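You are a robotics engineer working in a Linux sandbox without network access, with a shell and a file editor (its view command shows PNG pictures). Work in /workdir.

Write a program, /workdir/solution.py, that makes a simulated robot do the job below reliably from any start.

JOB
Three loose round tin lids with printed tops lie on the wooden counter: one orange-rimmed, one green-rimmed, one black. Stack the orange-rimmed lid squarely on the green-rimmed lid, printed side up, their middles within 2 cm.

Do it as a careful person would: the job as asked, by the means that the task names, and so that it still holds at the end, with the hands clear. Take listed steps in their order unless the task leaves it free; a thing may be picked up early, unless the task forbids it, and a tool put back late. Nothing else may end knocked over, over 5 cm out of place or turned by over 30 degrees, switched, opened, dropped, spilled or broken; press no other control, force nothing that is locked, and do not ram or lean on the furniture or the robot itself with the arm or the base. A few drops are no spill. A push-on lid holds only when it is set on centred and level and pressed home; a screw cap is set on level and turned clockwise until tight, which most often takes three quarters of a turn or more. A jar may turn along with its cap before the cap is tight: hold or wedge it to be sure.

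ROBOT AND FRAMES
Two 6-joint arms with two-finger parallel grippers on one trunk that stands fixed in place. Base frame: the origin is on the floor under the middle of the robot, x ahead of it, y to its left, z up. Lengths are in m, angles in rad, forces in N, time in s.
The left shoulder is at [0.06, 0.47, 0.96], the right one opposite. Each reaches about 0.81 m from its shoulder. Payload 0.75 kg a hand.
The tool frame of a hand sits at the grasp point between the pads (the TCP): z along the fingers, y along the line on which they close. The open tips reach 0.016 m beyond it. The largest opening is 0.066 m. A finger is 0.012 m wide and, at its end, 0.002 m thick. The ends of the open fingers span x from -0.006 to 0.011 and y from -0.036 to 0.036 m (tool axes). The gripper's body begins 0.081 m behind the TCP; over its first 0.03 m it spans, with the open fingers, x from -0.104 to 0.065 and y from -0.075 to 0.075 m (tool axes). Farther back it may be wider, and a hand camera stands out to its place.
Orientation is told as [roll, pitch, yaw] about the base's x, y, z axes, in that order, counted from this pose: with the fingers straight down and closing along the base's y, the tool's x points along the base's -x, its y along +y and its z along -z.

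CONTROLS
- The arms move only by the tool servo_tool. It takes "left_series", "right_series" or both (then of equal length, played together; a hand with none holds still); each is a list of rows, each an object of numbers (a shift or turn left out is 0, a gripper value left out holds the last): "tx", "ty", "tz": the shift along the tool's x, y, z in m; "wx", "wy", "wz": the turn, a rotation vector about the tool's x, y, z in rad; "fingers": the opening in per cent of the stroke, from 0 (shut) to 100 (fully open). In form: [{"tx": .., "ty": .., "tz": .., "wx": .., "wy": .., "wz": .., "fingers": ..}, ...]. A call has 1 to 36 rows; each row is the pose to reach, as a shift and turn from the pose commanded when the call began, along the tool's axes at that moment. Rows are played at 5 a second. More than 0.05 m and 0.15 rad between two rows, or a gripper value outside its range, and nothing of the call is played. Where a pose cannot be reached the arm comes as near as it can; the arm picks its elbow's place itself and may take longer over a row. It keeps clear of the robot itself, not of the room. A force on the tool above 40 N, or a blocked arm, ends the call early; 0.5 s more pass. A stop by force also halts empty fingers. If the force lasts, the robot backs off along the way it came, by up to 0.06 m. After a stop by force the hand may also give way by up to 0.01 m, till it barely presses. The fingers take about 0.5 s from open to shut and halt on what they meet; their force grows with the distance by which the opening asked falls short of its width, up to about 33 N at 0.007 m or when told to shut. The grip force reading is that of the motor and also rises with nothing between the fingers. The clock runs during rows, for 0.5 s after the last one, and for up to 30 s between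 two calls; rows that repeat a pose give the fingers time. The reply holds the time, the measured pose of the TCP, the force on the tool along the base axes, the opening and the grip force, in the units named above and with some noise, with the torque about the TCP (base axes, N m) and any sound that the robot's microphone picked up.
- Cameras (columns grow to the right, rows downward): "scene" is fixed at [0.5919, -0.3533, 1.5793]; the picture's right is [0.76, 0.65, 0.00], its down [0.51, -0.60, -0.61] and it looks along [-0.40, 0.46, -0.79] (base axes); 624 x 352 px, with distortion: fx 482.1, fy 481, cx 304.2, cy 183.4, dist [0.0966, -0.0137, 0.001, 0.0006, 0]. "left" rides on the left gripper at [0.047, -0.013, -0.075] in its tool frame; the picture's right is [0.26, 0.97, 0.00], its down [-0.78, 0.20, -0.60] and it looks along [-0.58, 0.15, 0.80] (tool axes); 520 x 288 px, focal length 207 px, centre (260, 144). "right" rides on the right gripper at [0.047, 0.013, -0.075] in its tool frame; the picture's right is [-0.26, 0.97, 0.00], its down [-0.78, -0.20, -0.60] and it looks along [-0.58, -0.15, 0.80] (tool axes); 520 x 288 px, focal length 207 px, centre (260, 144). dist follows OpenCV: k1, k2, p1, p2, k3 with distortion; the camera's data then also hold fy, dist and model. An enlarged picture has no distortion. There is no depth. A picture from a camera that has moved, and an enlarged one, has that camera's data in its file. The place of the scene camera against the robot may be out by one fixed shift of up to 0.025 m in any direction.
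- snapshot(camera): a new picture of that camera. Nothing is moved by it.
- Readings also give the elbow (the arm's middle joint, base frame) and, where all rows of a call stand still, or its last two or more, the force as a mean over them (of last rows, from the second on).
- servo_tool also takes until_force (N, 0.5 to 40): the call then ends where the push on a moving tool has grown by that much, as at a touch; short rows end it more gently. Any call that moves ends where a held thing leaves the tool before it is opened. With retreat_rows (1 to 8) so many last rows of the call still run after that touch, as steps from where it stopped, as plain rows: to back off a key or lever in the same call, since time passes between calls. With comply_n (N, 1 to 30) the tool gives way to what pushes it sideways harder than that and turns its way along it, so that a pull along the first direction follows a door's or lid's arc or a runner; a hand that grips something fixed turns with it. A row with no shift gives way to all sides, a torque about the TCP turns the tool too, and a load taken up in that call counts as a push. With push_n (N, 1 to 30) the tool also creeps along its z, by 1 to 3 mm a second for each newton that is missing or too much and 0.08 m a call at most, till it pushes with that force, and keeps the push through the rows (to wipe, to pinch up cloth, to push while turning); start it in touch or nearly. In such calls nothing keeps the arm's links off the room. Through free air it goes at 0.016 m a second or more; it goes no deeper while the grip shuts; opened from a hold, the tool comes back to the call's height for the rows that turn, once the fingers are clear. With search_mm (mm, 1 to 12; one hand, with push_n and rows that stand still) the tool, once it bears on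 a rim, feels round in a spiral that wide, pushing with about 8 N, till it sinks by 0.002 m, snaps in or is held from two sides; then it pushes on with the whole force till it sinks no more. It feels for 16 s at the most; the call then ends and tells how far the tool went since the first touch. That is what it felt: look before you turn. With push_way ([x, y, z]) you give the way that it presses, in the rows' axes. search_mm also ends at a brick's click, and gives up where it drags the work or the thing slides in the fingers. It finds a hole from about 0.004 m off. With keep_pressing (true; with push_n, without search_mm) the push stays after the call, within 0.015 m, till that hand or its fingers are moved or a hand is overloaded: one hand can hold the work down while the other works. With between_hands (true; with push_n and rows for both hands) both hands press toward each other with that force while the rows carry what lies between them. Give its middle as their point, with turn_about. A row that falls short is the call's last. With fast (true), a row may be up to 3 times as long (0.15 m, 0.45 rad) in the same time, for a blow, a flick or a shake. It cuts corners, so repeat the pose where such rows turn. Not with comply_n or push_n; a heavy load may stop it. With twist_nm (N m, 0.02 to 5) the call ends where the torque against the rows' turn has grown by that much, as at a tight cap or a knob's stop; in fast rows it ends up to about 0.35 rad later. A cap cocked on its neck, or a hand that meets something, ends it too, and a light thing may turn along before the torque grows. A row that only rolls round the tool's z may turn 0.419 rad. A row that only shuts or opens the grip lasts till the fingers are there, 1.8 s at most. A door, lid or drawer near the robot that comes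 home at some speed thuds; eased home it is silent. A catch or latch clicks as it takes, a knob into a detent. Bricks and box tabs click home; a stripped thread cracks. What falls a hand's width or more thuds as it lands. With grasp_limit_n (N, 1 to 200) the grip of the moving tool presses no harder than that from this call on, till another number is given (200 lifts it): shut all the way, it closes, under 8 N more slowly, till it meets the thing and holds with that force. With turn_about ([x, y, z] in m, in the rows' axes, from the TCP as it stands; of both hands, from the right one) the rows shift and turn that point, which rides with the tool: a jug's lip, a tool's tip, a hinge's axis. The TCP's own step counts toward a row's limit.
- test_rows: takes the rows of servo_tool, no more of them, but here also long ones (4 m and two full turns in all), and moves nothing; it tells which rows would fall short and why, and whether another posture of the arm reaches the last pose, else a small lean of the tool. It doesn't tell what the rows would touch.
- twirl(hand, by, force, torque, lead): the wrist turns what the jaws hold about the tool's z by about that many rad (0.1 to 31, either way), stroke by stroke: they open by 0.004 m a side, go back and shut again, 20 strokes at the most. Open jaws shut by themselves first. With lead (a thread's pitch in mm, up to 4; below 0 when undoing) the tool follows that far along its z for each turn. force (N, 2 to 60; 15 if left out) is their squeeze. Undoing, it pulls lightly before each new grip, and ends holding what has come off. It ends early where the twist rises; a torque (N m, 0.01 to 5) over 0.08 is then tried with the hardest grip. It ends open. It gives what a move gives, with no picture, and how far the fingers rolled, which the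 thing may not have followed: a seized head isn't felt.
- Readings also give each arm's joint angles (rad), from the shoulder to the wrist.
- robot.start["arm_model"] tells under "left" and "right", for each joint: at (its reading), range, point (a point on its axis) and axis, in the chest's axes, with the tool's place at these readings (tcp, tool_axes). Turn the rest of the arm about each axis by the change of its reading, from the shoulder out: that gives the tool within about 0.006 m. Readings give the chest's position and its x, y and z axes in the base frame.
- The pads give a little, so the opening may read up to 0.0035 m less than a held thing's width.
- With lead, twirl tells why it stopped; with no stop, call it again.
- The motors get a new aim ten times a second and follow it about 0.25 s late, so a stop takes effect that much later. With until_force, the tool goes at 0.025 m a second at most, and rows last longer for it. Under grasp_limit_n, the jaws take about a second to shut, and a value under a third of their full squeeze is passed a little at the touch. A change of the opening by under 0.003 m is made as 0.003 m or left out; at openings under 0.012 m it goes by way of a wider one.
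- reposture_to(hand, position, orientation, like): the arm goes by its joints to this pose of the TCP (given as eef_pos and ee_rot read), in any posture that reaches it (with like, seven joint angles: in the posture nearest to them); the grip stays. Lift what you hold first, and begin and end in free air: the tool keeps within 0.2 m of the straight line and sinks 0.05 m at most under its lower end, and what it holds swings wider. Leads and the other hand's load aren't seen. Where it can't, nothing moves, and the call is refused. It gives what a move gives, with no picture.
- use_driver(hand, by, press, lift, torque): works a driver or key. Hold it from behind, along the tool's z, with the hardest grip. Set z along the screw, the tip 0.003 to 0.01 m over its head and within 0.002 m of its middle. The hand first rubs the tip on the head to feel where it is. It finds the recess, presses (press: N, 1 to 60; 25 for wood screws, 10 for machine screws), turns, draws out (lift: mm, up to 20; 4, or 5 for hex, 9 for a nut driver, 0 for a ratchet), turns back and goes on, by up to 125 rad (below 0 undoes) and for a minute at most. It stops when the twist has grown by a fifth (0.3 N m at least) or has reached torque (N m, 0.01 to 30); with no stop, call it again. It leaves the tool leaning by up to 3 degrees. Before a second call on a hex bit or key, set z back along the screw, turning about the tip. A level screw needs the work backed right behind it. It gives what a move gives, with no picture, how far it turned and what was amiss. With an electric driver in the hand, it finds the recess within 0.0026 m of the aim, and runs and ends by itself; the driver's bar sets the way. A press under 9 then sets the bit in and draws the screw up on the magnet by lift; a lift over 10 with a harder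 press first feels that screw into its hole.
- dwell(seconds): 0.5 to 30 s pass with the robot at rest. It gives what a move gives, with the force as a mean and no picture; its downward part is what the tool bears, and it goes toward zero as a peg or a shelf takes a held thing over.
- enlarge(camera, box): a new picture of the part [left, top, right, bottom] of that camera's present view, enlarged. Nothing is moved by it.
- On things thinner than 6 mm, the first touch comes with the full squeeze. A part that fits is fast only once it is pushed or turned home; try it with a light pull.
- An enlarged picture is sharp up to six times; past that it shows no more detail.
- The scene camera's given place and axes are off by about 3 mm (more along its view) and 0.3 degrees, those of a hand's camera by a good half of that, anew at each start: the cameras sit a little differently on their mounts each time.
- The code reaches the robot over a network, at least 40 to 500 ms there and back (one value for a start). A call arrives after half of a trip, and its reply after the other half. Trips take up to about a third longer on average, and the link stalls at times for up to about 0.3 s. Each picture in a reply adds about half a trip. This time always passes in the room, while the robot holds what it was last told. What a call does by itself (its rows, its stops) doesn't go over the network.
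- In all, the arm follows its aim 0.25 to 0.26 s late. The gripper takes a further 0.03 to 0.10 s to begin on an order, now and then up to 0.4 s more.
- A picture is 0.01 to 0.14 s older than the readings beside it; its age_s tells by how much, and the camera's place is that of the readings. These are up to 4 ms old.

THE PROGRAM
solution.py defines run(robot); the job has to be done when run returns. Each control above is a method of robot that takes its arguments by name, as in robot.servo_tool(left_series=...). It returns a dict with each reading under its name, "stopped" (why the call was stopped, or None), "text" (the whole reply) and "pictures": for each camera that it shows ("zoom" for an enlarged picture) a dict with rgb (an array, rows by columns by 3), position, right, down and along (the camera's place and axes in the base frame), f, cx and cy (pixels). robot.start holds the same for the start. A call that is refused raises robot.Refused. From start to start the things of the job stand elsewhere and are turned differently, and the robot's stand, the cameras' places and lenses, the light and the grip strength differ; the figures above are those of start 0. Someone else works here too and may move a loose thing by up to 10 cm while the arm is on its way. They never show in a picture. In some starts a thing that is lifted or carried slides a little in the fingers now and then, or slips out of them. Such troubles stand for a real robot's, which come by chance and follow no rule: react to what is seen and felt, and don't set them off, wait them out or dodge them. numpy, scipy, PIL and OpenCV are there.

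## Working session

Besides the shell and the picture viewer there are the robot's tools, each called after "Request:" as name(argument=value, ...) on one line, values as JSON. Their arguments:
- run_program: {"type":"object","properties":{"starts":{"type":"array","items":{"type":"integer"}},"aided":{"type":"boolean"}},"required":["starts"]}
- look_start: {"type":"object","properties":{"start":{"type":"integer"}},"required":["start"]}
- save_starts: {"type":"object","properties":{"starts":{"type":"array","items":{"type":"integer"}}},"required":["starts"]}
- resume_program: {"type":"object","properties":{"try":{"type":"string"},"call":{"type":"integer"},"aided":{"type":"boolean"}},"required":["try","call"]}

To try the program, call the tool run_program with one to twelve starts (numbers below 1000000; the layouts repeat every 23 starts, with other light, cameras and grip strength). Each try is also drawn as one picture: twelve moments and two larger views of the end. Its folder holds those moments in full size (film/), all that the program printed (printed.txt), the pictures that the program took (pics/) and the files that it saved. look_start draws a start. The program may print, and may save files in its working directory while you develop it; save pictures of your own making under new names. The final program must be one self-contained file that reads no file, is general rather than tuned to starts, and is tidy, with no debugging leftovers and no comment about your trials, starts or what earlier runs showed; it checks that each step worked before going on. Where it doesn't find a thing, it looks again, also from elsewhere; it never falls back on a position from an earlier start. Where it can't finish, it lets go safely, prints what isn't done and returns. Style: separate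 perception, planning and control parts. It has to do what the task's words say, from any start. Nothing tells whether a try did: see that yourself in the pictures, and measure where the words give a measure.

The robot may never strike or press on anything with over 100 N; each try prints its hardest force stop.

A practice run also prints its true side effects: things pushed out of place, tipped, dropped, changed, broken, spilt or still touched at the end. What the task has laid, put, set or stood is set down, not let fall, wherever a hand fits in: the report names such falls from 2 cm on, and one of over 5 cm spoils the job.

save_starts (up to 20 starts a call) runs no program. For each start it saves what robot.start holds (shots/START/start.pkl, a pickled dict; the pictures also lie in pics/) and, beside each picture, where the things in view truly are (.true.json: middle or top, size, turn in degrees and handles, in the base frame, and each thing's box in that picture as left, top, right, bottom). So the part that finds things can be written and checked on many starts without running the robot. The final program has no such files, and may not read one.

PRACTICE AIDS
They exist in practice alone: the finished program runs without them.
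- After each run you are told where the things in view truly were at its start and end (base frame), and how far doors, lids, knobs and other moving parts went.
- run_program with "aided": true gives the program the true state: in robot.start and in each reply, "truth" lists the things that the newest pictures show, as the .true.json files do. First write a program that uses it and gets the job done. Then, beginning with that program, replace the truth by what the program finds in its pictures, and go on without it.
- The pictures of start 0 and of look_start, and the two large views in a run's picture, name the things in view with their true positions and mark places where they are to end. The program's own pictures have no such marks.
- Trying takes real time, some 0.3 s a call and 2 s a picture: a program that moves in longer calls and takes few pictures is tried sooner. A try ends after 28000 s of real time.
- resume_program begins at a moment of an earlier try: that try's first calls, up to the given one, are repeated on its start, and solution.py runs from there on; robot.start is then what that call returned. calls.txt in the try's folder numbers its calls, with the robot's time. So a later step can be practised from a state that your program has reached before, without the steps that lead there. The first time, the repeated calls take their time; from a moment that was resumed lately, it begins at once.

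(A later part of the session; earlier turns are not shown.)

```bash
cd /workdir && cat dev/stress.py | head -220; cat dev/show.py; grep -n "" runs/015_start225/trace.txt | sed -n 1,400p | grep -nE "SETUP|RESULT|STOPPED|Setback" | cut -c1-200
```

```text
# ---- stress scenarios (development only) ----
import zlib as _z
_SWAP = [False]; _TRAY = [-1.0]
def _c(colour): return {"orange": "green", "green": "orange"}[colour] if _SWAP[0] else colour
_m2, _lc = measure_lid, lid_candidates
def measure_lid(view, colour, *a, **k):
    c, was = _c(colour), _SWAP[0]; _SWAP[0] = False
    try: return _m2(view, c, *a, **k)
    finally: _SWAP[0] = was
def lid_candidates(view, colour, *a, **k): return _lc(view, _c(colour), *a, **k)
def _swap(job):
    _SWAP[0] = not _SWAP[0]
    job.lids = {"orange": job.lids["green"], "green": job.lids["orange"]}
def _relocate(job, colour, place, on_top=False):
    """place(lids) -> xy"""
    n = len(_OUT)
    if colour == "green": _swap(job)
    try:
        job.let_go(); job.find_lost_lids(); job.survey()
        if job.choose_arm(): job.survey()
        xy = place(job.lids["orange"].top, job.lids["green"].top)
        other = job.lids["green"]
        target = Lid(np.r_[xy, other.top[2] - (0 if on_top else LID_HEIGHT)], UP)
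        job.lids["green"] = target; job.choose_grip(); job.lids["green"] = other
        job.pick_up()
        job.carry(Lid(np.r_[xy, other.top[2]], UP), CARRY_GAP)
        job.carry(target, 0.008, FINE_SPEED, tolerance=0.002)
        job.set_down(target); job.let_go()
    finally:
        if colour == "green": _swap(job)
        _OUT[n:] = ['   setup' + l for l in _OUT[n:]]
def _free(rs, around, lo, hi, avoid, home):
    for _ in range(500):
        xy = around[:2] + rs.uniform(lo, hi) * level_direction(rs.uniform(0, 6.283))[:2]
        rel = xy - home[0][:2]
        # the counter, in the layout's own axes
        ang = np.arctan2(*(home[0] - home[1])[1::-1]) - np.arctan2(0.08, 0.07)
        u, v = turn(-ang * UP)[:2, :2] @ rel
        if all(np.linalg.norm(xy - a[:2]) > 0.062 for a in avoid + [home[2]]) and -0.085 < u < 0.12 and -0.17 < v < 0.005 and xy[1] > _TRAY[0] + 0.15 + 0.03 + rs.uniform(0.008, 0.02):
            return xy
    raise Setback("no place")
def _stress(robot, kinds):
    rs = np.random.RandomState(_z.crc32(robot.start["pictures"]["scene"]["rgb"].tobytes()))
    job = Job(robot); res = []
    job.find_lost_lids(); job.choose_arm(); job.survey()
    o, g = job.lids["orange"].top, job.lids["green"].top
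    for th in robot.start['truth'] + robot.snapshot(camera=job.side).get('truth', []):
        if th['name'] == 'customer tray' and abs(th['yaw']) < 1: _TRAY[0] = th['centre'][1] + g[1] - _TRUE[0][1][0][1]
    _say('TRAY', _TRAY)
    ang = np.arctan2(*(o - g)[1::-1]) - np.arctan2(0.08, 0.07)
    home = [o, g, o + turn(ang * UP) @ [0.08, -0.12, 0]]
    def apart():
        if np.linalg.norm((job.lids["orange"].top - job.lids["green"].top)[:2]) < 0.07:
            _relocate(job, "orange", lambda o, g: _free(rs, g, 0.08, 0.12, [g], home))
    def once(name, hook):
        orig = getattr(job, name)
        def f(*a, **k):
            if hook(*a, **k) is not False: delattr(job, name)
            return orig(*a, **k)
        setattr(job, name, f)
    for kind in kinds:
        info = ""
        try:
            if kind in ("half", "near", "off"):
                d = {"half": rs.uniform(0.028, 0.056), "near": rs.uniform(0.061, 0.068), "off": rs.uniform(0.008, 0.026)}[kind]
                def place(o, g):
                    return _free(rs, g, d, d, [], home)
                _relocate(job, "orange", place, on_top=kind != "near"); info = f"d {d:.3f}"
            elif kind in ("move_o", "move_g"):
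                apart(); job.survey(); colour = {"o": "orange", "g": "green"}[kind[-1]]; old = job.lids[colour]
                _relocate(job, colour, lambda o, g: _free(rs, o, 0.02, 0.1, [g], home))
                def stale(*a, **k): job.lids[colour] = old
                once("pick_up", stale); info = f"stale {_mm(old.top)} now {_mm(job.lids[colour].top)}"
            elif kind == "drop":
                apart(); share = rs.uniform(0, 1.0); info = f"share {share:.2f}"
                def drop(*a, **k):
                    mid = Lid(job.lids["green"].top + (1 - share) * (job.lids["orange"].top - job.lids["green"].top) * [1, 1, 0], UP)
                    job.carry(mid, CARRY_GAP); job.arm.open(); job.arm.shut()
                once("set_on_green", drop)
            elif kind == "far":
                apart()
                def place(o, g):
                    sh = job.arm.chain.shoulder; h = job.arm.chain.heading_to(home[0]) + rs.uniform(-0.03, 0.03) - 0.05 * (job.side == "left")
                    return (sh + rs.uniform(0.70, 0.745) * level_direction(h))[:2]
                _relocate(job, "orange", place)
            elif kind == "block":
                sgn = 1 if job.side == "right" else -1
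                _relocate(job, "orange", lambda o, g: (g + 0.062 * level_direction(job.arm.chain.heading_to(g) + sgn * np.pi / 2))[:2])
                def straight(*a, **k): job.grip = Grip(job.arm.chain.heading_to(job.lids["green"].top), max(job.grip.lean, LEANS[0]))
                once("pick_up", straight)
            elif kind == "press":
                apart()
                def deep(*a, **k):
                    globals()["TIP_HEIGHT"] = -0.008
                    once("let_go", lambda: globals().__setitem__("TIP_HEIGHT", 0.002))
                once("pick_up", deep)
            elif kind == "stale_stack":
                job.run(); job.lids["green"] = replace(job.lids["green"], top=job.lids["green"].top + [0.05, -0.08, 0])
            elif kind == "on_black":
                apart(); job.survey()
                _relocate(job, "orange", lambda o, g: home[2][:2], on_top=True)
            elif kind == "blind":
                apart(); job.lids = {}; job.lost = {"orange", "green"}; job.scene.search = lambda *a, **k: None
                for c in job.cameras.values(): c.levelled = False; c.arm.tilt_error = np.eye(3)
        except Setback as e:
            _say("SETUP FAILED", kind, e); job.let_go(); continue
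        _say("=== SCENARIO", kind, info, "TRUE", _TRUE[0] and _TRUE[0][:2]); n = len(_OUT); start = _TRUE[0]
        job.failed_headings = {s: [] for s in job.arms}
        job.run()
        job.scene.__dict__.pop("search", None); job.scene.whole()
        end = _TRUE[0]
        _say("=== RESULT", kind, info, "from", _mm(np.subtract(start[0][0], start[1][0])), "tilt", start[0][2], "to", _mm(np.subtract(end[0][0], end[1][0])), "green moved", _mm(np.subtract(end[1][0], start[1][0]))[:2], "|", [l.replace('Setback: ','')[6:40] for l in _OUT[n:] if l.startswith("PRINT")])
_print = lambda *a: None
import sys; sys.path.insert(0,'/workdir/dev')
import pickle, numpy as np, cv2
import main as M
def load(run,i):
    L=pickle.load(open(f'/workdir/runs/{run}/log.pkl','rb')) if isinstance(run,str) else run
    lens,img,free,colour,guess,a,k,r=L[i]
    lens=M.Lens(**(lens|{'pose':M.Pose(**lens['pose'])}))
    v=M.View(lens,img); v.smooth=img.astype(np.float32)+0.5
    R,G,B=cv2.split(np.log(v.smooth+8)); v.channels={"hue":G-R,"yellow":G-B,"green":2*G-R-B,"light":G}; v.free=free.copy()
    return v,colour,M.Lid(**guess),a,k,(r and M.Lid(**r))
def draw(run,i,z=1.5):
    v,colour,guess,a,k,r=load(run,i)
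    im=v.smooth[:,:,::-1].copy(); im[v.free==0]=im[v.free==0]*0.6+[60,0,0]
    im=cv2.resize(im.astype(np.uint8),(780,432)); z=np.array([780,432])/v.lens.size
    lid=r or guess; pose=lid.pose
    model=M.lid_contours(pose.inverse().place(v.lens.eye)); tang=np.tile(np.cross(M.UP,M.CIRCLE),(2,1))
    px,n=v.contour(pose.place(model),tang@pose.rotation.T); sc=v.lens.pixels_per_metre(lid.top)
    for half,(ch,sg) in zip(np.split(np.arange(192),2),M.EDGES[colour]):
        f,st=v.find_edges(sg*v.channels[ch],px[half],n[half],max(2,0.0005*sc))
        for p,q,s,vis in zip(px[half],f,st,v.sees(px[half])):
            ok=s>0.008 and np.linalg.norm(p-q)<max(0.8,0.0004*sc)
            if vis: cv2.circle(im,tuple(((p+0.5)*z).astype(int)),2,(0,255,0) if ok else (0,0,255),-1)
    cv2.putText(im,f'{run if isinstance(run,str) else ""} {i} {colour} {r and round(r.support,2)}',(5,420),0,0.6,(0,255,255),2)
    return im
if __name__=='__main__':
    ims=[];run=None
    for a in sys.argv[1:]:
        if '_' in a: run=a
        else: ims.append(draw(run,int(a)))
    if len(ims)%2: ims.append(ims[0]*0)
    cv2.imwrite('/tmp/a.png',np.vstack([np.hstack(ims[k:k+2]) for k in range(0,len(ims),2)]))
46:46:PRINT Setback: the fingers did not get beside the orange lid.
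104:104:=== RESULT press  from [70. 80.  0.] tilt 0 to [0. 0. 9.] green moved [0. 0.] | ['the fingers did not get beside the', 'Done: the orange lid lies squarely']
201:201:PRINT Setback: the orange lid is not in the fingers.
241:241:STOPPED stopped in row 12 (right hand): the held thing left the tool; the commanded pose is now the measured one
243:243:PRINT Setback: the right arm was stopped (stopped in row 12 (right hand): the held thing left the tool; the commanded pose is now the measured one).
269:269:PRINT Setback: lost sight of the orange lid.
300:300:PRINT Setback: lost sight of the orange lid.
323:323:=== RESULT blind  from [ 81. -45.   0.] tilt 0 to [ 20. -28.   6.] green moved [0. 0.] | ['the orange lid is not in the finge', 'the right arm was stopped (stopped', 'lost sight of the orange 
335:335:SETUP FAILED half lost sight of the orange lid
353:353:SETUP FAILED move_o lost sight of the orange lid
371:371:SETUP FAILED drop lost sight of the orange lid
```

```bash
cd /workdir && sed -n 150,325p runs/015_start225/trace.txt | tr -s ' ' | cut -c1-260
```

```text
 TRUE t 130.7 [([0.531, -0.168, 0.904], -18.0, 0), ([0.45, -0.123, 0.904], 0.0, 0)]
 glide r by [-192.6 -192.5 120.8] miss [-0.9 -1.1 1.1] deg [ 0.2 0.1 -0.3] F [0.0, 2.0, -9.6]
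 glide l by [ 79.3 -228.6 -23.6] miss [-3.8 -6.4 -4.6] deg [0.5 0.1 0.6] F [-10.5, 12.5, -9.7]
 measure 37 orange top [ 531.2 -156.5 891.3] d [-4.8 7.5 8.2] tilt [-0.4 -2.4] sup 0.83
 measure 38 green None
 measure 39 green None
 measure 40 green None
 measure 41 green None
 glide l by [112.5 194.7 4.6] miss [ 0.9 0.4 -2.9] deg [-0.2 0.7 -0.6] F [-16.8, 3.2, -12.9]
 measure 42 orange None
 measure 43 green None
 measure 44 green None
 measure 45 green None
 glide l by [ -0.9 217. 2.9] miss [ 0. 1.1 -4.8] deg [-0.3 0.2 0.2] F [-17.3, -4.7, -11.5]
 measure 46 green None
 measure 47 green None
 measure 48 green None
 glide l by [-185.7 -180.3 24.8] miss [0.9 2.6 5.9] deg [-0. -1.4 0.4] F [12.2, -1.4, 7.8]
 TRUE t 167.9 [([0.531, -0.168, 0.904], -18.0, 0), ([0.45, -0.123, 0.904], 0.0, 0), ([0.6, -0.163, 0.904], 0.0, 0)]
 glide r by [ 77.9 227.6 -21.1] miss [-0.8 2.2 0.6] deg [-0.3 -0.5 -0.1] F [-10.1, -11.3, -11.0]
 measure 49 orange top [ 527.7 -162.9 907.2] d [-1.9 2.9 3.2] tilt [ 0.6 -1.4] sup 0.80
 measure 50 green top [ 447.8 -125.1 907.6] d [-2.2 -1.1 5.5] tilt [ 0. -0.] sup 0.94
 PLAN L 0 51 stretch 1.045 over 0.055 cost 1.93 clutter 0
 PLAN R 0 30 stretch 0.784 over 0.000 cost 0.76 clutter 0
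 glide r by [ 29.5 -9.6 -101.4] miss [-0.5 -0.3 -0.9] deg [-0.3 -0.1 0.3] F [12.0, 10.3, 3.3]
 measure 51 orange top [ 531.9 -169.8 909.9] d [ 2.1 -1.7 1. ] tilt [-0.2 0.4] sup 0.90
 measure 52 green top [ 450.7 -123.7 909.1] d [2.9 1.4 1.4] tilt [-0.1 -0.2] sup 0.97
 NOTE survey [ 80.7 -45.4 -8.8]
 PLAN L 0 51 stretch 1.048 over 0.058 cost 1.95 clutter 0
 PLAN R 0 30 stretch 0.785 over 0.000 cost 0.76 clutter 0
 glide r by [ 76.2 -33.2 2.6] miss [-1.2 -0.4 -0.7] deg [0.1 0.5 0.1] F [-13.3, -7.4, -4.8]
 measure 53 orange top [ 531.1 -168.9 909.4] d [-0.3 0.3 0.1] tilt [0.1 0.1] sup 0.87
 PLAN R 0 30 stretch 0.785 over 0.000 cost 0.76 clutter 139
 glide r by [1.1 0.7 0.9] miss [ 1.5 0.1 -0.2] deg [-0.1 0. -0.4] F [-11.0, -8.7, -3.5]
 glide r by [ 44.8 29.6 -54.8] miss [-0.9 -0.7 -0.7] deg [-0.1 -0.2 -0. ] F [-13.3, -7.7, -1.2]
 measure 54 orange top [ 531.4 -168.9 909.3] d [ 0.2 -0.2 -0.2] tilt [0.1 0. ] sup 0.90
 NOTE approach [25. 45.] [ 1.2 -0.2 0.5]
 glide r by [ 13. 8. -24.5] miss [-0.4 0.6 -0.7] deg [0.2 0.2 0.1] F [-14.5, -8.7, -1.1]
 measure 55 orange top [ 531.7 -168.6 909.4] d [0.2 0.3 0.1] tilt [-0.2 0.1] sup 0.81
 NOTE approach [11. 20.] [ 0.3 -0.6 0.7]
 glide r by [ 5.5 3. -10.3] miss [ 0.8 -0.5 0.6] deg [0.1 0.1 0. ] F [-13.7, -9.4, 0.3]
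 measure 56 orange top [ 531.9 -168.8 909.3] d [ 0.3 -0.2 -0.1] tilt [-0.1 -0.1] sup 0.76
 NOTE approach [5. 9.] [-0.2 0.5 -0.6]
 glide r by [ 3.7 3. -9.6] miss [ 0.2 -0.2 -0.7] deg [-0.3 -0.2 0. ] F [-13.0, -9.3, 0.7]
 measure 57 orange top [ 528.2 -172.2 913.4] d [-3.6 -3.4 4. ] tilt [1. 2.5] sup 0.61
 NOTE approach [0. 0.] [-5.4 -0.8 4.6]
 glide r by [-4.4 -2.7 4.8] miss [ 1.1 1.3 -1.1] deg [ 0.1 -0. 0.1] F [16.5, 9.7, -3.2]
 measure 58 orange top [ 528.3 -172.3 913.4] d [ 0.1 -0.1 0.1] tilt [0.6 3. ] sup 0.55
 NOTE approach [0. 0.] [-1.8 -1.6 1.1]
 TRUE t 193.9 [([0.549, -0.156, 0.904], -32.0, 0), ([0.45, -0.123, 0.904], 0.0, 0), ([0.605, -0.163, 0.904], -1.0, 0)]
 width r 0.0 25.9 t 193.9
PRINT Setback: the orange lid is not in the fingers.
 width r 0.0659 0.1 t 196.3
 glide r by [-6.8 -4.2 20. ] miss [ 0.9 0.3 -5.1] deg [-0.2 0.4 0.2] F [12.5, 7.9, -2.7]
 glide r by [-0.9 -0.3 5.1] miss [-0.2 -0.2 -0.6] deg [-0.1 0.3 0.2] F [14.7, 10.2, -0.8]
 glide r by [-50.9 -31.7 75. ] miss [1.2 0.1 2.4] deg [ 0.4 -0.6 0. ] F [15.4, 8.9, 1.7]
 glide r by [-79.6 29.3 -4.4] miss [-0.4 -1.8 2. ] deg [ 0. -0.4 -0.2] F [12.3, 10.2, 2.1]
 measure 59 orange top [ 549.2 -157.2 908.7] d [20.9 15.1 -4.7] tilt [ 0.1 -0.1] sup 0.88
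 measure 60 orange top [ 549.1 -157.2 908.8] d [-0.1 -0. 0.1] tilt [ 0.1 -0.1] sup 0.90
 measure 61 green top [ 450.3 -123.8 909.2] d [-0.4 -0.1 0.2] tilt [-0. -0.1] sup 0.97
 NOTE survey [ 99. -33.5 -9.1]
 PLAN L 0 51 stretch 1.051 over 0.061 cost 1.97 clutter 0
 PLAN R 0 30 stretch 0.819 over 0.000 cost 0.77 clutter 0
 glide r by [ 91.2 -21.5 -1.9] miss [-3.3 2.4 -1.6] deg [-0. 0.3 0.1] F [-14.0, -7.5, -5.9]
 measure 62 orange top [ 548.9 -157.1 909.3] d [-0.4 0.2 0.2] tilt [ 0.1 -0.1] sup 0.82
 PLAN R 0 30 stretch 0.819 over 0.000 cost 0.77 clutter 117
 glide r by [ 3.1 -2.3 1.9] miss [ 1.1 -1.2 -1.1] deg [-0.1 0.2 0. ] F [-14.3, -7.4, -5.3]
 glide r by [ 45.3 30.8 -53.9] miss [ 1.2 -0.6 -1.4] deg [-0.1 0.2 -0. ] F [-13.5, -9.6, -0.3]
 measure 63 orange top [ 549.8 -157.2 909.3] d [ 0.7 0. -0.1] tilt [0.1 0.2] sup 0.88
 NOTE approach [25. 45.] [0.1 1. 1.4]
 glide r by [ 11.3 8.5 -23.6] miss [-0.3 -0.5 0.9] deg [ 0.1 0.1 -0. ] F [-14.1, -9.5, 0.8]
 measure 64 orange top [ 549.8 -157.2 909.5] d [-0.1 -0.2 0.1] tilt [-0.1 -0. ] sup 0.85
 NOTE approach [11. 20.] [ 0.3 0. -0.8]
 glide r by [ 5.2 3.5 -11.8] miss [ 0.7 0.4 -0.9] deg [-0.3 -0.1 0. ] F [-14.9, -9.4, -1.1]
 measure 65 orange top [ 546. -160.6 913.5] d [-3.7 -3.4 4. ] tilt [1.4 1.9] sup 0.66
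 NOTE approach [5. 9.] [-5.8 -0.8 4.9]
 glide r by [-4.3 -3.6 5.2] miss [ 0.8 0.7 -0.7] deg [ 0.2 -0.3 0.1] F [16.8, 11.7, -3.1]
 measure 66 orange top [ 545.9 -160.6 913.7] d [-0.1 0. 0.2] tilt [1.4 1.8] sup 0.64
 NOTE approach [5. 9.] [-1.4 -0.1 0.8]
 glide r by [ 3.5 2.2 -8.3] miss [-0.7 -1.4 1.2] deg [ 0.1 0. -0.3] F [-16.8, -11.6, -2.2]
 measure 67 orange top [ 546.2 -160.1 913.4] d [ 0.3 0.5 -0.4] tilt [1.3 2.2] sup 0.64
 NOTE approach [0. 0.] [ 1.9 0.9 -1.5]
 TRUE t 223.7 [([0.551, -0.157, 0.905], -34.0, 0), ([0.45, -0.123, 0.904], 0.0, 0), ([0.607, -0.163, 0.905], 1.0, 0)]
 width r 0.0536 19.3 t 223.7
 TRUE t 225.3 [([0.551, -0.157, 0.924], -34.0, 1), ([0.45, -0.123, 0.904], 0.0, 0), ([0.607, -0.164, 0.924], 1.0, 1)]
 glide r by [ 0. 0. 24.8] miss [-0.9 -0.2 -5. ] deg [-0.4 0.6 0. ] F [-0.3, -0.8, -9.2]
 TRUE t 226.5 [([0.552, -0.156, 0.931], -34.0, 0), ([0.45, -0.123, 0.904], 0.0, 0), ([0.608, -0.163, 0.931], 1.0, 0)]
 glide r by [0.9 0.2 5. ] miss [-0.1 0. 2. ] deg [ 0.1 -0.2 0. ] F [0.6, -0.6, -6.9]
 measure 68 orange top [ 551.2 -158.4 937.2] d [ 4.9 1.3 -2.8] tilt [-0.3 0.8] sup 0.62
 TRUE t 230.6 [([0.47, -0.151, 0.91], -32.0, 12), ([0.45, -0.123, 0.904], 0.0, 0), ([0.537, -0.147, 0.904], -9.0, 0)]
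 TEXT 't: 230.6\nleft_eef_pos: [0.2774, 0.4021, 1.1463]\nleft_ee_rot: [0.031, 0.0, -0.002]\nleft_force: [-0.1, 0.0, 0.3]\nleft_moment: [0.12, 0.21, 0.03]\nleft_width: 0.0659\nleft_grip_force: 0.2\nleft_joint angles: [0.328, -0.386, 0.0, 1.667, -0.031, 1.871, 0
STOPPED stopped in row 12 (right hand): the held thing left the tool; the commanded pose is now the measured one
 width r 0.003 0.0 t 230.6
PRINT Setback: the right arm was stopped (stopped in row 12 (right hand): the held thing left the tool; the commanded pose is now the measured one).
 width r 0.0659 0.0 t 232.6
 glide r by [-6.1 -5.2 20. ] miss [ 0.2 -0.6 -4.5] deg [-0.4 0.1 0.1] F [3.9, 3.2, -7.4]
 glide r by [-45.6 -39. 75. ] miss [-0.3 -1. 2.9] deg [ 0.2 -0.2 -0.2] F [12.0, 10.3, 1.2]
 glide r by [-14.9 -1.4 -30.2] miss [0.8 1.4 0.9] deg [-0. 0. 0.] F [12.9, 10.0, 3.3]
 measure 69 orange None
 measure 70 orange None
 measure 71 orange None
 measure 72 orange None
 measure 73 green top [ 450.3 -123.7 909.6] d [0. 0.1 0.4] tilt [ 0.1 -0.2] sup 0.70
 glide r by [ 87.2 -27.2 3.2] miss [-2.7 0. -1.8] deg [0.1 0.4 0.1] F [-13.1, -7.8, -5.8]
 measure 74 orange None
 measure 75 orange None
 measure 76 orange None
 measure 77 orange None
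 glide r by [-35.2 -1.2 -1.9] miss [ 0.9 -0.9 0.1] deg [ 0. -0.2 -0.1] F [-14.6, -5.1, -4.8]
 measure 78 orange top [ 470.8 -152.8 920.2] d [-75.4 7.4 6.9] tilt [ 4.7 -9. ] sup 0.85
 measure 79 orange top [ 472.1 -150.9 917.8] d [ 1.3 1.8 -2.4] tilt [ 5.7 -10.4] sup 0.95
 NOTE survey [ 20.9 -25.6 -0.6]
 PLAN L 0 51 stretch 1.031 over 0.041 cost 1.81 clutter 0
 PLAN R 0 30 stretch 0.719 over 0.000 cost 0.75 clutter 0
 glide r by [-32.7 5.1 8.1] miss [1.3 0.4 1. ] deg [ 0.4 -0.2 0. ] F [9.2, 5.1, -1.5]
 measure 80 orange None
 measure 81 orange None
 measure 82 orange None
 measure 83 orange None
PRINT Setback: lost sight of the orange lid.
 glide l by [-0.9 -2.6 -5.9] miss [-1.6 1.1 1.5] deg [ 0.1 -0.4 0.1] F [0.2, 1.0, 7.0]
 glide r by [-127.8 -198.1 109.6] miss [-1.8 -2.2 0.6] deg [ 0.1 0.3 -0.5] F [1.7, -0.6, -7.9]
 glide l by [ 78.6 -227.6 -21.5] miss [-0.4 -5.4 -4.2] deg [0.6 0.2 0.1] F [-10.7, 12.6, -11.8]
 measure 84 orange top [ 458.1 -128.5 927.8] d [-14. 22.4 9.9] tilt [ 4.8 -12. ] sup 0.93
 measure 85 orange top [ 457.2 -126.8 928.9] d [-0.8 1.6 1.1] tilt [ 4.6 -12.2] sup 0.93
 PLAN L 0 51 stretch 0.994 over 0.004 cost 1.50 clutter 0
 PLAN R 0 30 stretch 0.715 over 0.000 cost 0.75 clutter 0
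 glide l by [-76.6 231.9 24.2] miss [-1. 0.5 -1.3] deg [-0.7 0.5 -0.6] F [9.4, -5.4, 6.9]
 glide r by [ 110. 222.8 -119.4] miss [-2.1 2.5 -0.7] deg [-0.3 -0.4 -0. ] F [-8.9, -8.5, -2.1]
 measure 86 orange None
 measure 87 orange None
 measure 88 orange None
 measure 89 orange None
 measure 90 green top [ 450.2 -124.4 908.7] d [-0.2 -0.7 -1. ] tilt [-0. -0.2] sup 0.69
 glide r by [ 8.3 -4.8 20. ] miss [-0.9 1.4 -1.7] deg [0.1 0.2 0.4] F [-1.2, -0.1, -8.0]
 measure 91 orange None
 measure 92 orange None
 measure 93 orange None
 measure 94 orange None
 glide r by [ 44.6 -26.8 -18.6] miss [-0.3 0.3 1. ] deg [0.3 0.2 0.2] F [-15.0, -4.7, -7.1]
 measure 95 orange top [ 472.3 -150.6 918. ] d [ 15. -23.7 -10.9] tilt [ 5.7 -10.7] sup 0.91
 measure 96 orange top [ 472.2 -150.5 917.9] d [-0. 0. -0.1] tilt [ 5.8 -10.7] sup 0.94
 NOTE survey [ 21.1 -24.5 0.4]
 PLAN L 0 51 stretch 1.032 over 0.042 cost 1.82 clutter 0
 PLAN R 0 30 stretch 0.719 over 0.000 cost 0.75 clutter 0
 glide r by [-31.2 4.8 8.2] miss [2.6 0.9 1.7] deg [ 0. -0.5 0.1] F [11.4, 7.9, 1.0]
 measure 97 orange None
 measure 98 orange None
 measure 99 orange None
 measure 100 orange None
PRINT Setback: lost sight of the orange lid.
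 glide l by [ 1. -0.5 1.3] miss [-2.1 2.3 -1. ] deg [0.2 0.2 0.1] F [-5.3, 3.2, -9.0]
 glide r by [-129.2 -198.9 108.9] miss [-2.3 -2.7 -1.6] deg [ 0.3 0.2 -0.1] F [1.0, 1.5, -8.8]
 glide l by [ 79.1 -228.8 -19. ] miss [-2.1 -4.8 0.7] deg [-0.1 -0.7 0.3] F [-10.3, 12.3, -10.7]
 measure 101 orange None
 measure 102 orange None
 measure 103 orange None
 measure 104 orange None
 glide l by [110.8 193.1 -0.7] miss [-0.4 -1.8 -1.6] deg [-0.5 0.8 -0.6] F [-13.3, 2.9, -9.0]
 measure 105 orange None
 measure 106 orange None
 measure 107 orange None
 glide l by [ 0.4 219.2 1.6] miss [ 0.3 0.6 -4. ] deg [-0.2 0.5 0. ] F [-16.4, -4.9, -12.1]
 glide l by [-186. -179.8 24. ] miss [0.5 4.2 3.9] deg [-0.1 -1.1 0.6] F [10.3, -1.7, 6.0]
 glide r by [ 79.3 229.2 -18.4] miss [-1.9 3. 0.1] deg [-0.2 -0.5 -0.4] F [-10.8, -12.2, -11.9]
 measure 108 orange top [ 468. -150.8 914.9] d [-4.2 -0.3 -3. ] tilt [ 7.4 -10.2] sup 0.73
 PLAN L 0 51 stretch 1.031 over 0.041 cost 1.81 clutter 0
 PLAN R 0 30 stretch 0.721 over 0.000 cost 0.75 clutter 0
 glide r by [ 32.9 -9.5 -99.9] miss [ 1.3 2.2 -0.9] deg [-0.3 0. 0.3] F [11.4, 9.2, 3.3]
 measure 109 orange top [ 470.2 -152.8 915.7] d [ 2.2 -2. 0.8] tilt [ 7.4 -10.3] sup 0.75
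 measure 110 green top [ 450.5 -123.8 910. ] d [0.3 0.6 1.4] tilt [ 0. -0.2] sup 0.98
 NOTE survey [ 18.6 -27.4 -3.1]
PRINT Not done: the orange lid is not seen stacked squarely on the green one.
=== RESULT blind from [ 81. -45. 0.] tilt 0 to [ 20. -28. 6.] green moved [0. 0.] | ['the orange lid is not in the finge', 'the right arm was stopped (stopped', 'lost sight of the orange lid.', 'lost sight of the orange lid.', 'Not done: the orange lid is not 
 setup glide r by [-1. -1.7 2.3] miss [-0. 0.6 0.1] deg [ 0.2 -0.2 -0.2] F [7.3, 7.1, 0.2]
 setup measure 111 orange top [ 469.6 -153.4 915.8] d [-0.5 -0.6 0.1] tilt [ 6.7 -11.3] sup 0.63
```

```bash
cd /workdir && python3 dev/show.py 015_start225 80 97 69 68 78 79
```

```text
(no output)
```

View /tmp/a.png

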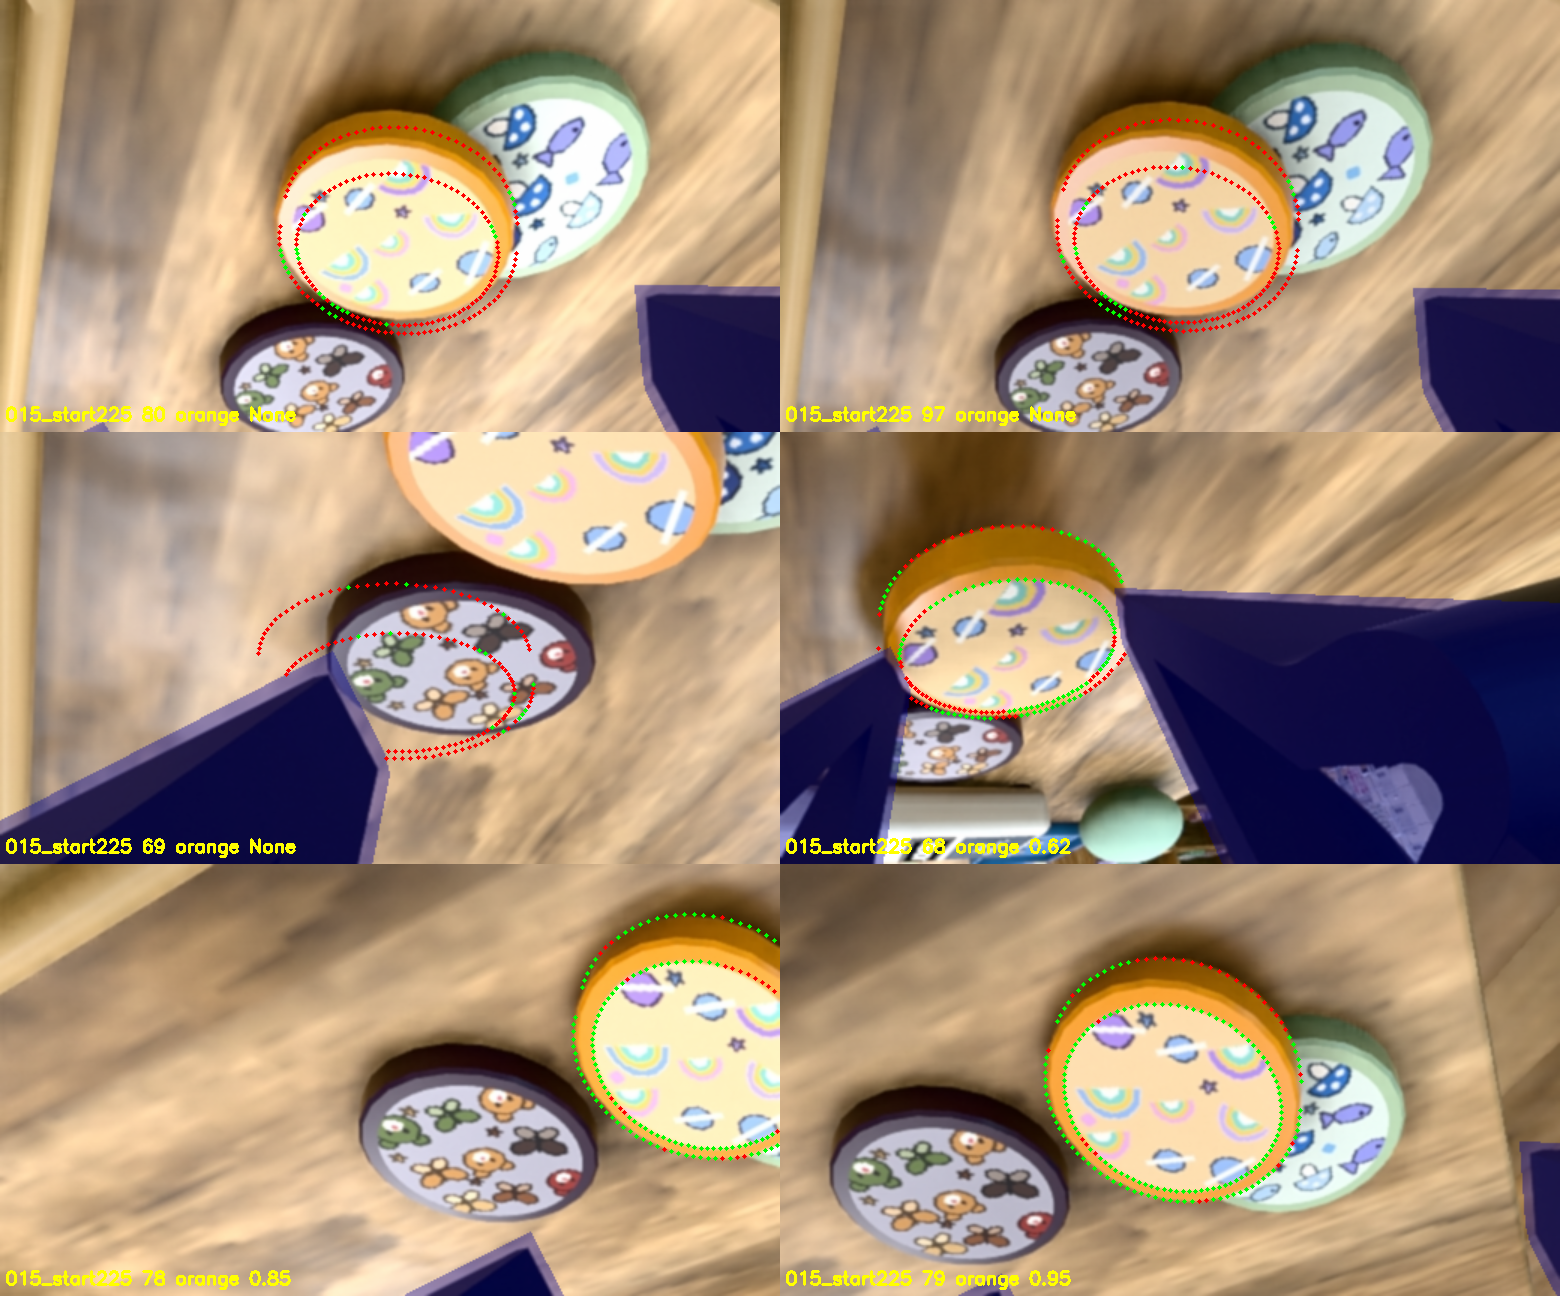

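```bash
cd /workdir && python3 dev/show.py 015_start225 56 57 58 64 65 67
```

```text
(no output)
```

View /tmp/a.png

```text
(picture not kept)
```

```bash
cd /workdir && cat dev/tail.py; ls runs | tr '\n' ' '; du -sh runs; nproc
```

```text
# ---- development logging ----
import pickle as _pk
np.set_printoptions(precision=1, suppress=True, linewidth=200)
_LOG = []; _OUT = []; _J = []
def _say(*a): _OUT.append(' '.join(str(x) for x in a))
def _mm(x): return np.round(np.array(x) * 1000, 1) if isinstance(x, (np.ndarray, tuple, float)) else x
Job.note = lambda self, *a: _say('  NOTE', *[_mm(x) for x in a])
_g = Arm._glide
def _glide(self, goal, speed):
    a = self.reading.position; q0 = self.joints.copy(); l0 = self.aim - q0; w0 = self.ways.copy()
    _g(self, goal, speed)
    _J.append((self.side, q0, self.joints.copy(), self.chain.solve(goal, q0), l0, self.aim - self.joints, w0, self.ways.copy(), speed))
    _say('   glide', self.side[0], 'by', _mm(goal.position - a), 'miss', _mm(self.reading.position - goal.position), 'deg', np.degrees(rotvec_of(self.reading.rotation @ goal.rotation.T)), 'F', self._F)
Arm._glide = _glide
_t = Arm._take_reply
def _take(self, r):
    _t(self, r); self._F = r[self.side + '_force']
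    if r.get('stopped'): _say('STOPPED', r['stopped'])
    if getattr(self, '_w', None) is None or abs(self._w - self.opening) > 0.0007: _say('   width', self.side[0], self.opening, r[self.side + '_grip_force'], 't', r['t'])
    self._w = self.opening
Arm._take_reply = _take
_m = measure_lid
def measure_lid(view, colour, guess, *a, **k):
    r = _m(view, colour, guess, *a, **k)
    _LOG.append((view.lens.__dict__ | {'pose': view.lens.pose.__dict__}, view.smooth.astype(np.uint8), view.free.copy(), colour, guess.__dict__, a, k, r and r.__dict__))
    _say('   measure', len(_LOG) - 1, colour, r and (f'top {_mm(r.top)} d {_mm(r.top - guess.top)} tilt {np.degrees(r.normal[:2])} sup {r.support:.2f}'))
    return r
_f = fit_mount_shift
def fit_mount_shift(*a):
    r = _f(*a); _say('   mount', _mm(r)); return r
_p = plan_grip
def plan_grip(ch, s, t, f, **k):
    r = _p(ch, s, t, f, **k); _say('  PLAN', 'L' if ch.shoulder[1] > 0 else 'R', round(np.degrees(r.grip.heading - ch.heading_to(s.top))), round(np.degrees(r.grip.lean)), f'stretch {ch.stretch(r.grip.pose(s)):.3f} over {r.overreach:.3f} cost {r.cost:.2f}', 'clutter', len(k.get('clutter', []))); return r
_v = Camera.close_up
_TRUE = [None]
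def _truth(r):
    if r.get('truth'):
        now = [(t['centre'], t['yaw'], t['tilt']) for t in r['truth'] if t['name'] == 'tin lid']
        if now != _TRUE[0]: _say('   TRUE t', r.get('t'), now)
        _TRUE[0] = now
class _Spy:
    def __init__(self, robot): self._r = robot; _truth(robot.start)
    def __getattr__(self, name):
        f = getattr(self._r, name)
        if name not in ('servo_tool', 'enlarge', 'snapshot'): return f
        def g(**k):
            r = f(**k); _truth(r)
            if r.get('stopped') or 'thud' in r['text'] or 'sound' in r['text'].lower(): _say('   TEXT', repr(r['text'][:600]))
            return r
        return g
_print = print
def print(*a):
    _say('PRINT', *a); _print(*a)
_run = run
def run(robot):
    try:
        _run(_Spy(robot))
    finally:
        open('trace.txt', 'w').write('\n'.join(_OUT) + '\n')
        _pk.dump(_LOG, open('log.pkl', 'wb')); _pk.dump(_J, open('joints.pkl', 'wb'))
003_start0 004_start1 004_start2 004_start22 004_start5 004_start6 004_start9 005_start0 006_start1 006_start13 006_start2 006_start3 006_start5 006_start6 006_start8 006_start9 007_start3 007_start8 008_start100 008_start101 008_start102 008_start103 008_start104 008_start105 008_start106 008_start107 008_start108 008_start109 008_start110 008_start111 009_start112 009_start113 009_start114 009_start115 010_start112 010_start116 010_start120 010_start121 011_start200 011_start201 011_start202 011_start203 011_start204 011_start205 011_start206 011_start207 011_start208 011_start209 011_start210 011_start211 012_start120 012_start212 012_start213 013_start214 013_start215 013_start216 013_start217 013_start218 013_start219 013_start220 013_start221 014_start216 014_start219 014_start222 014_start223 015_start216 015_start224 015_start225 015_start226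 4.7G	runs
2
```

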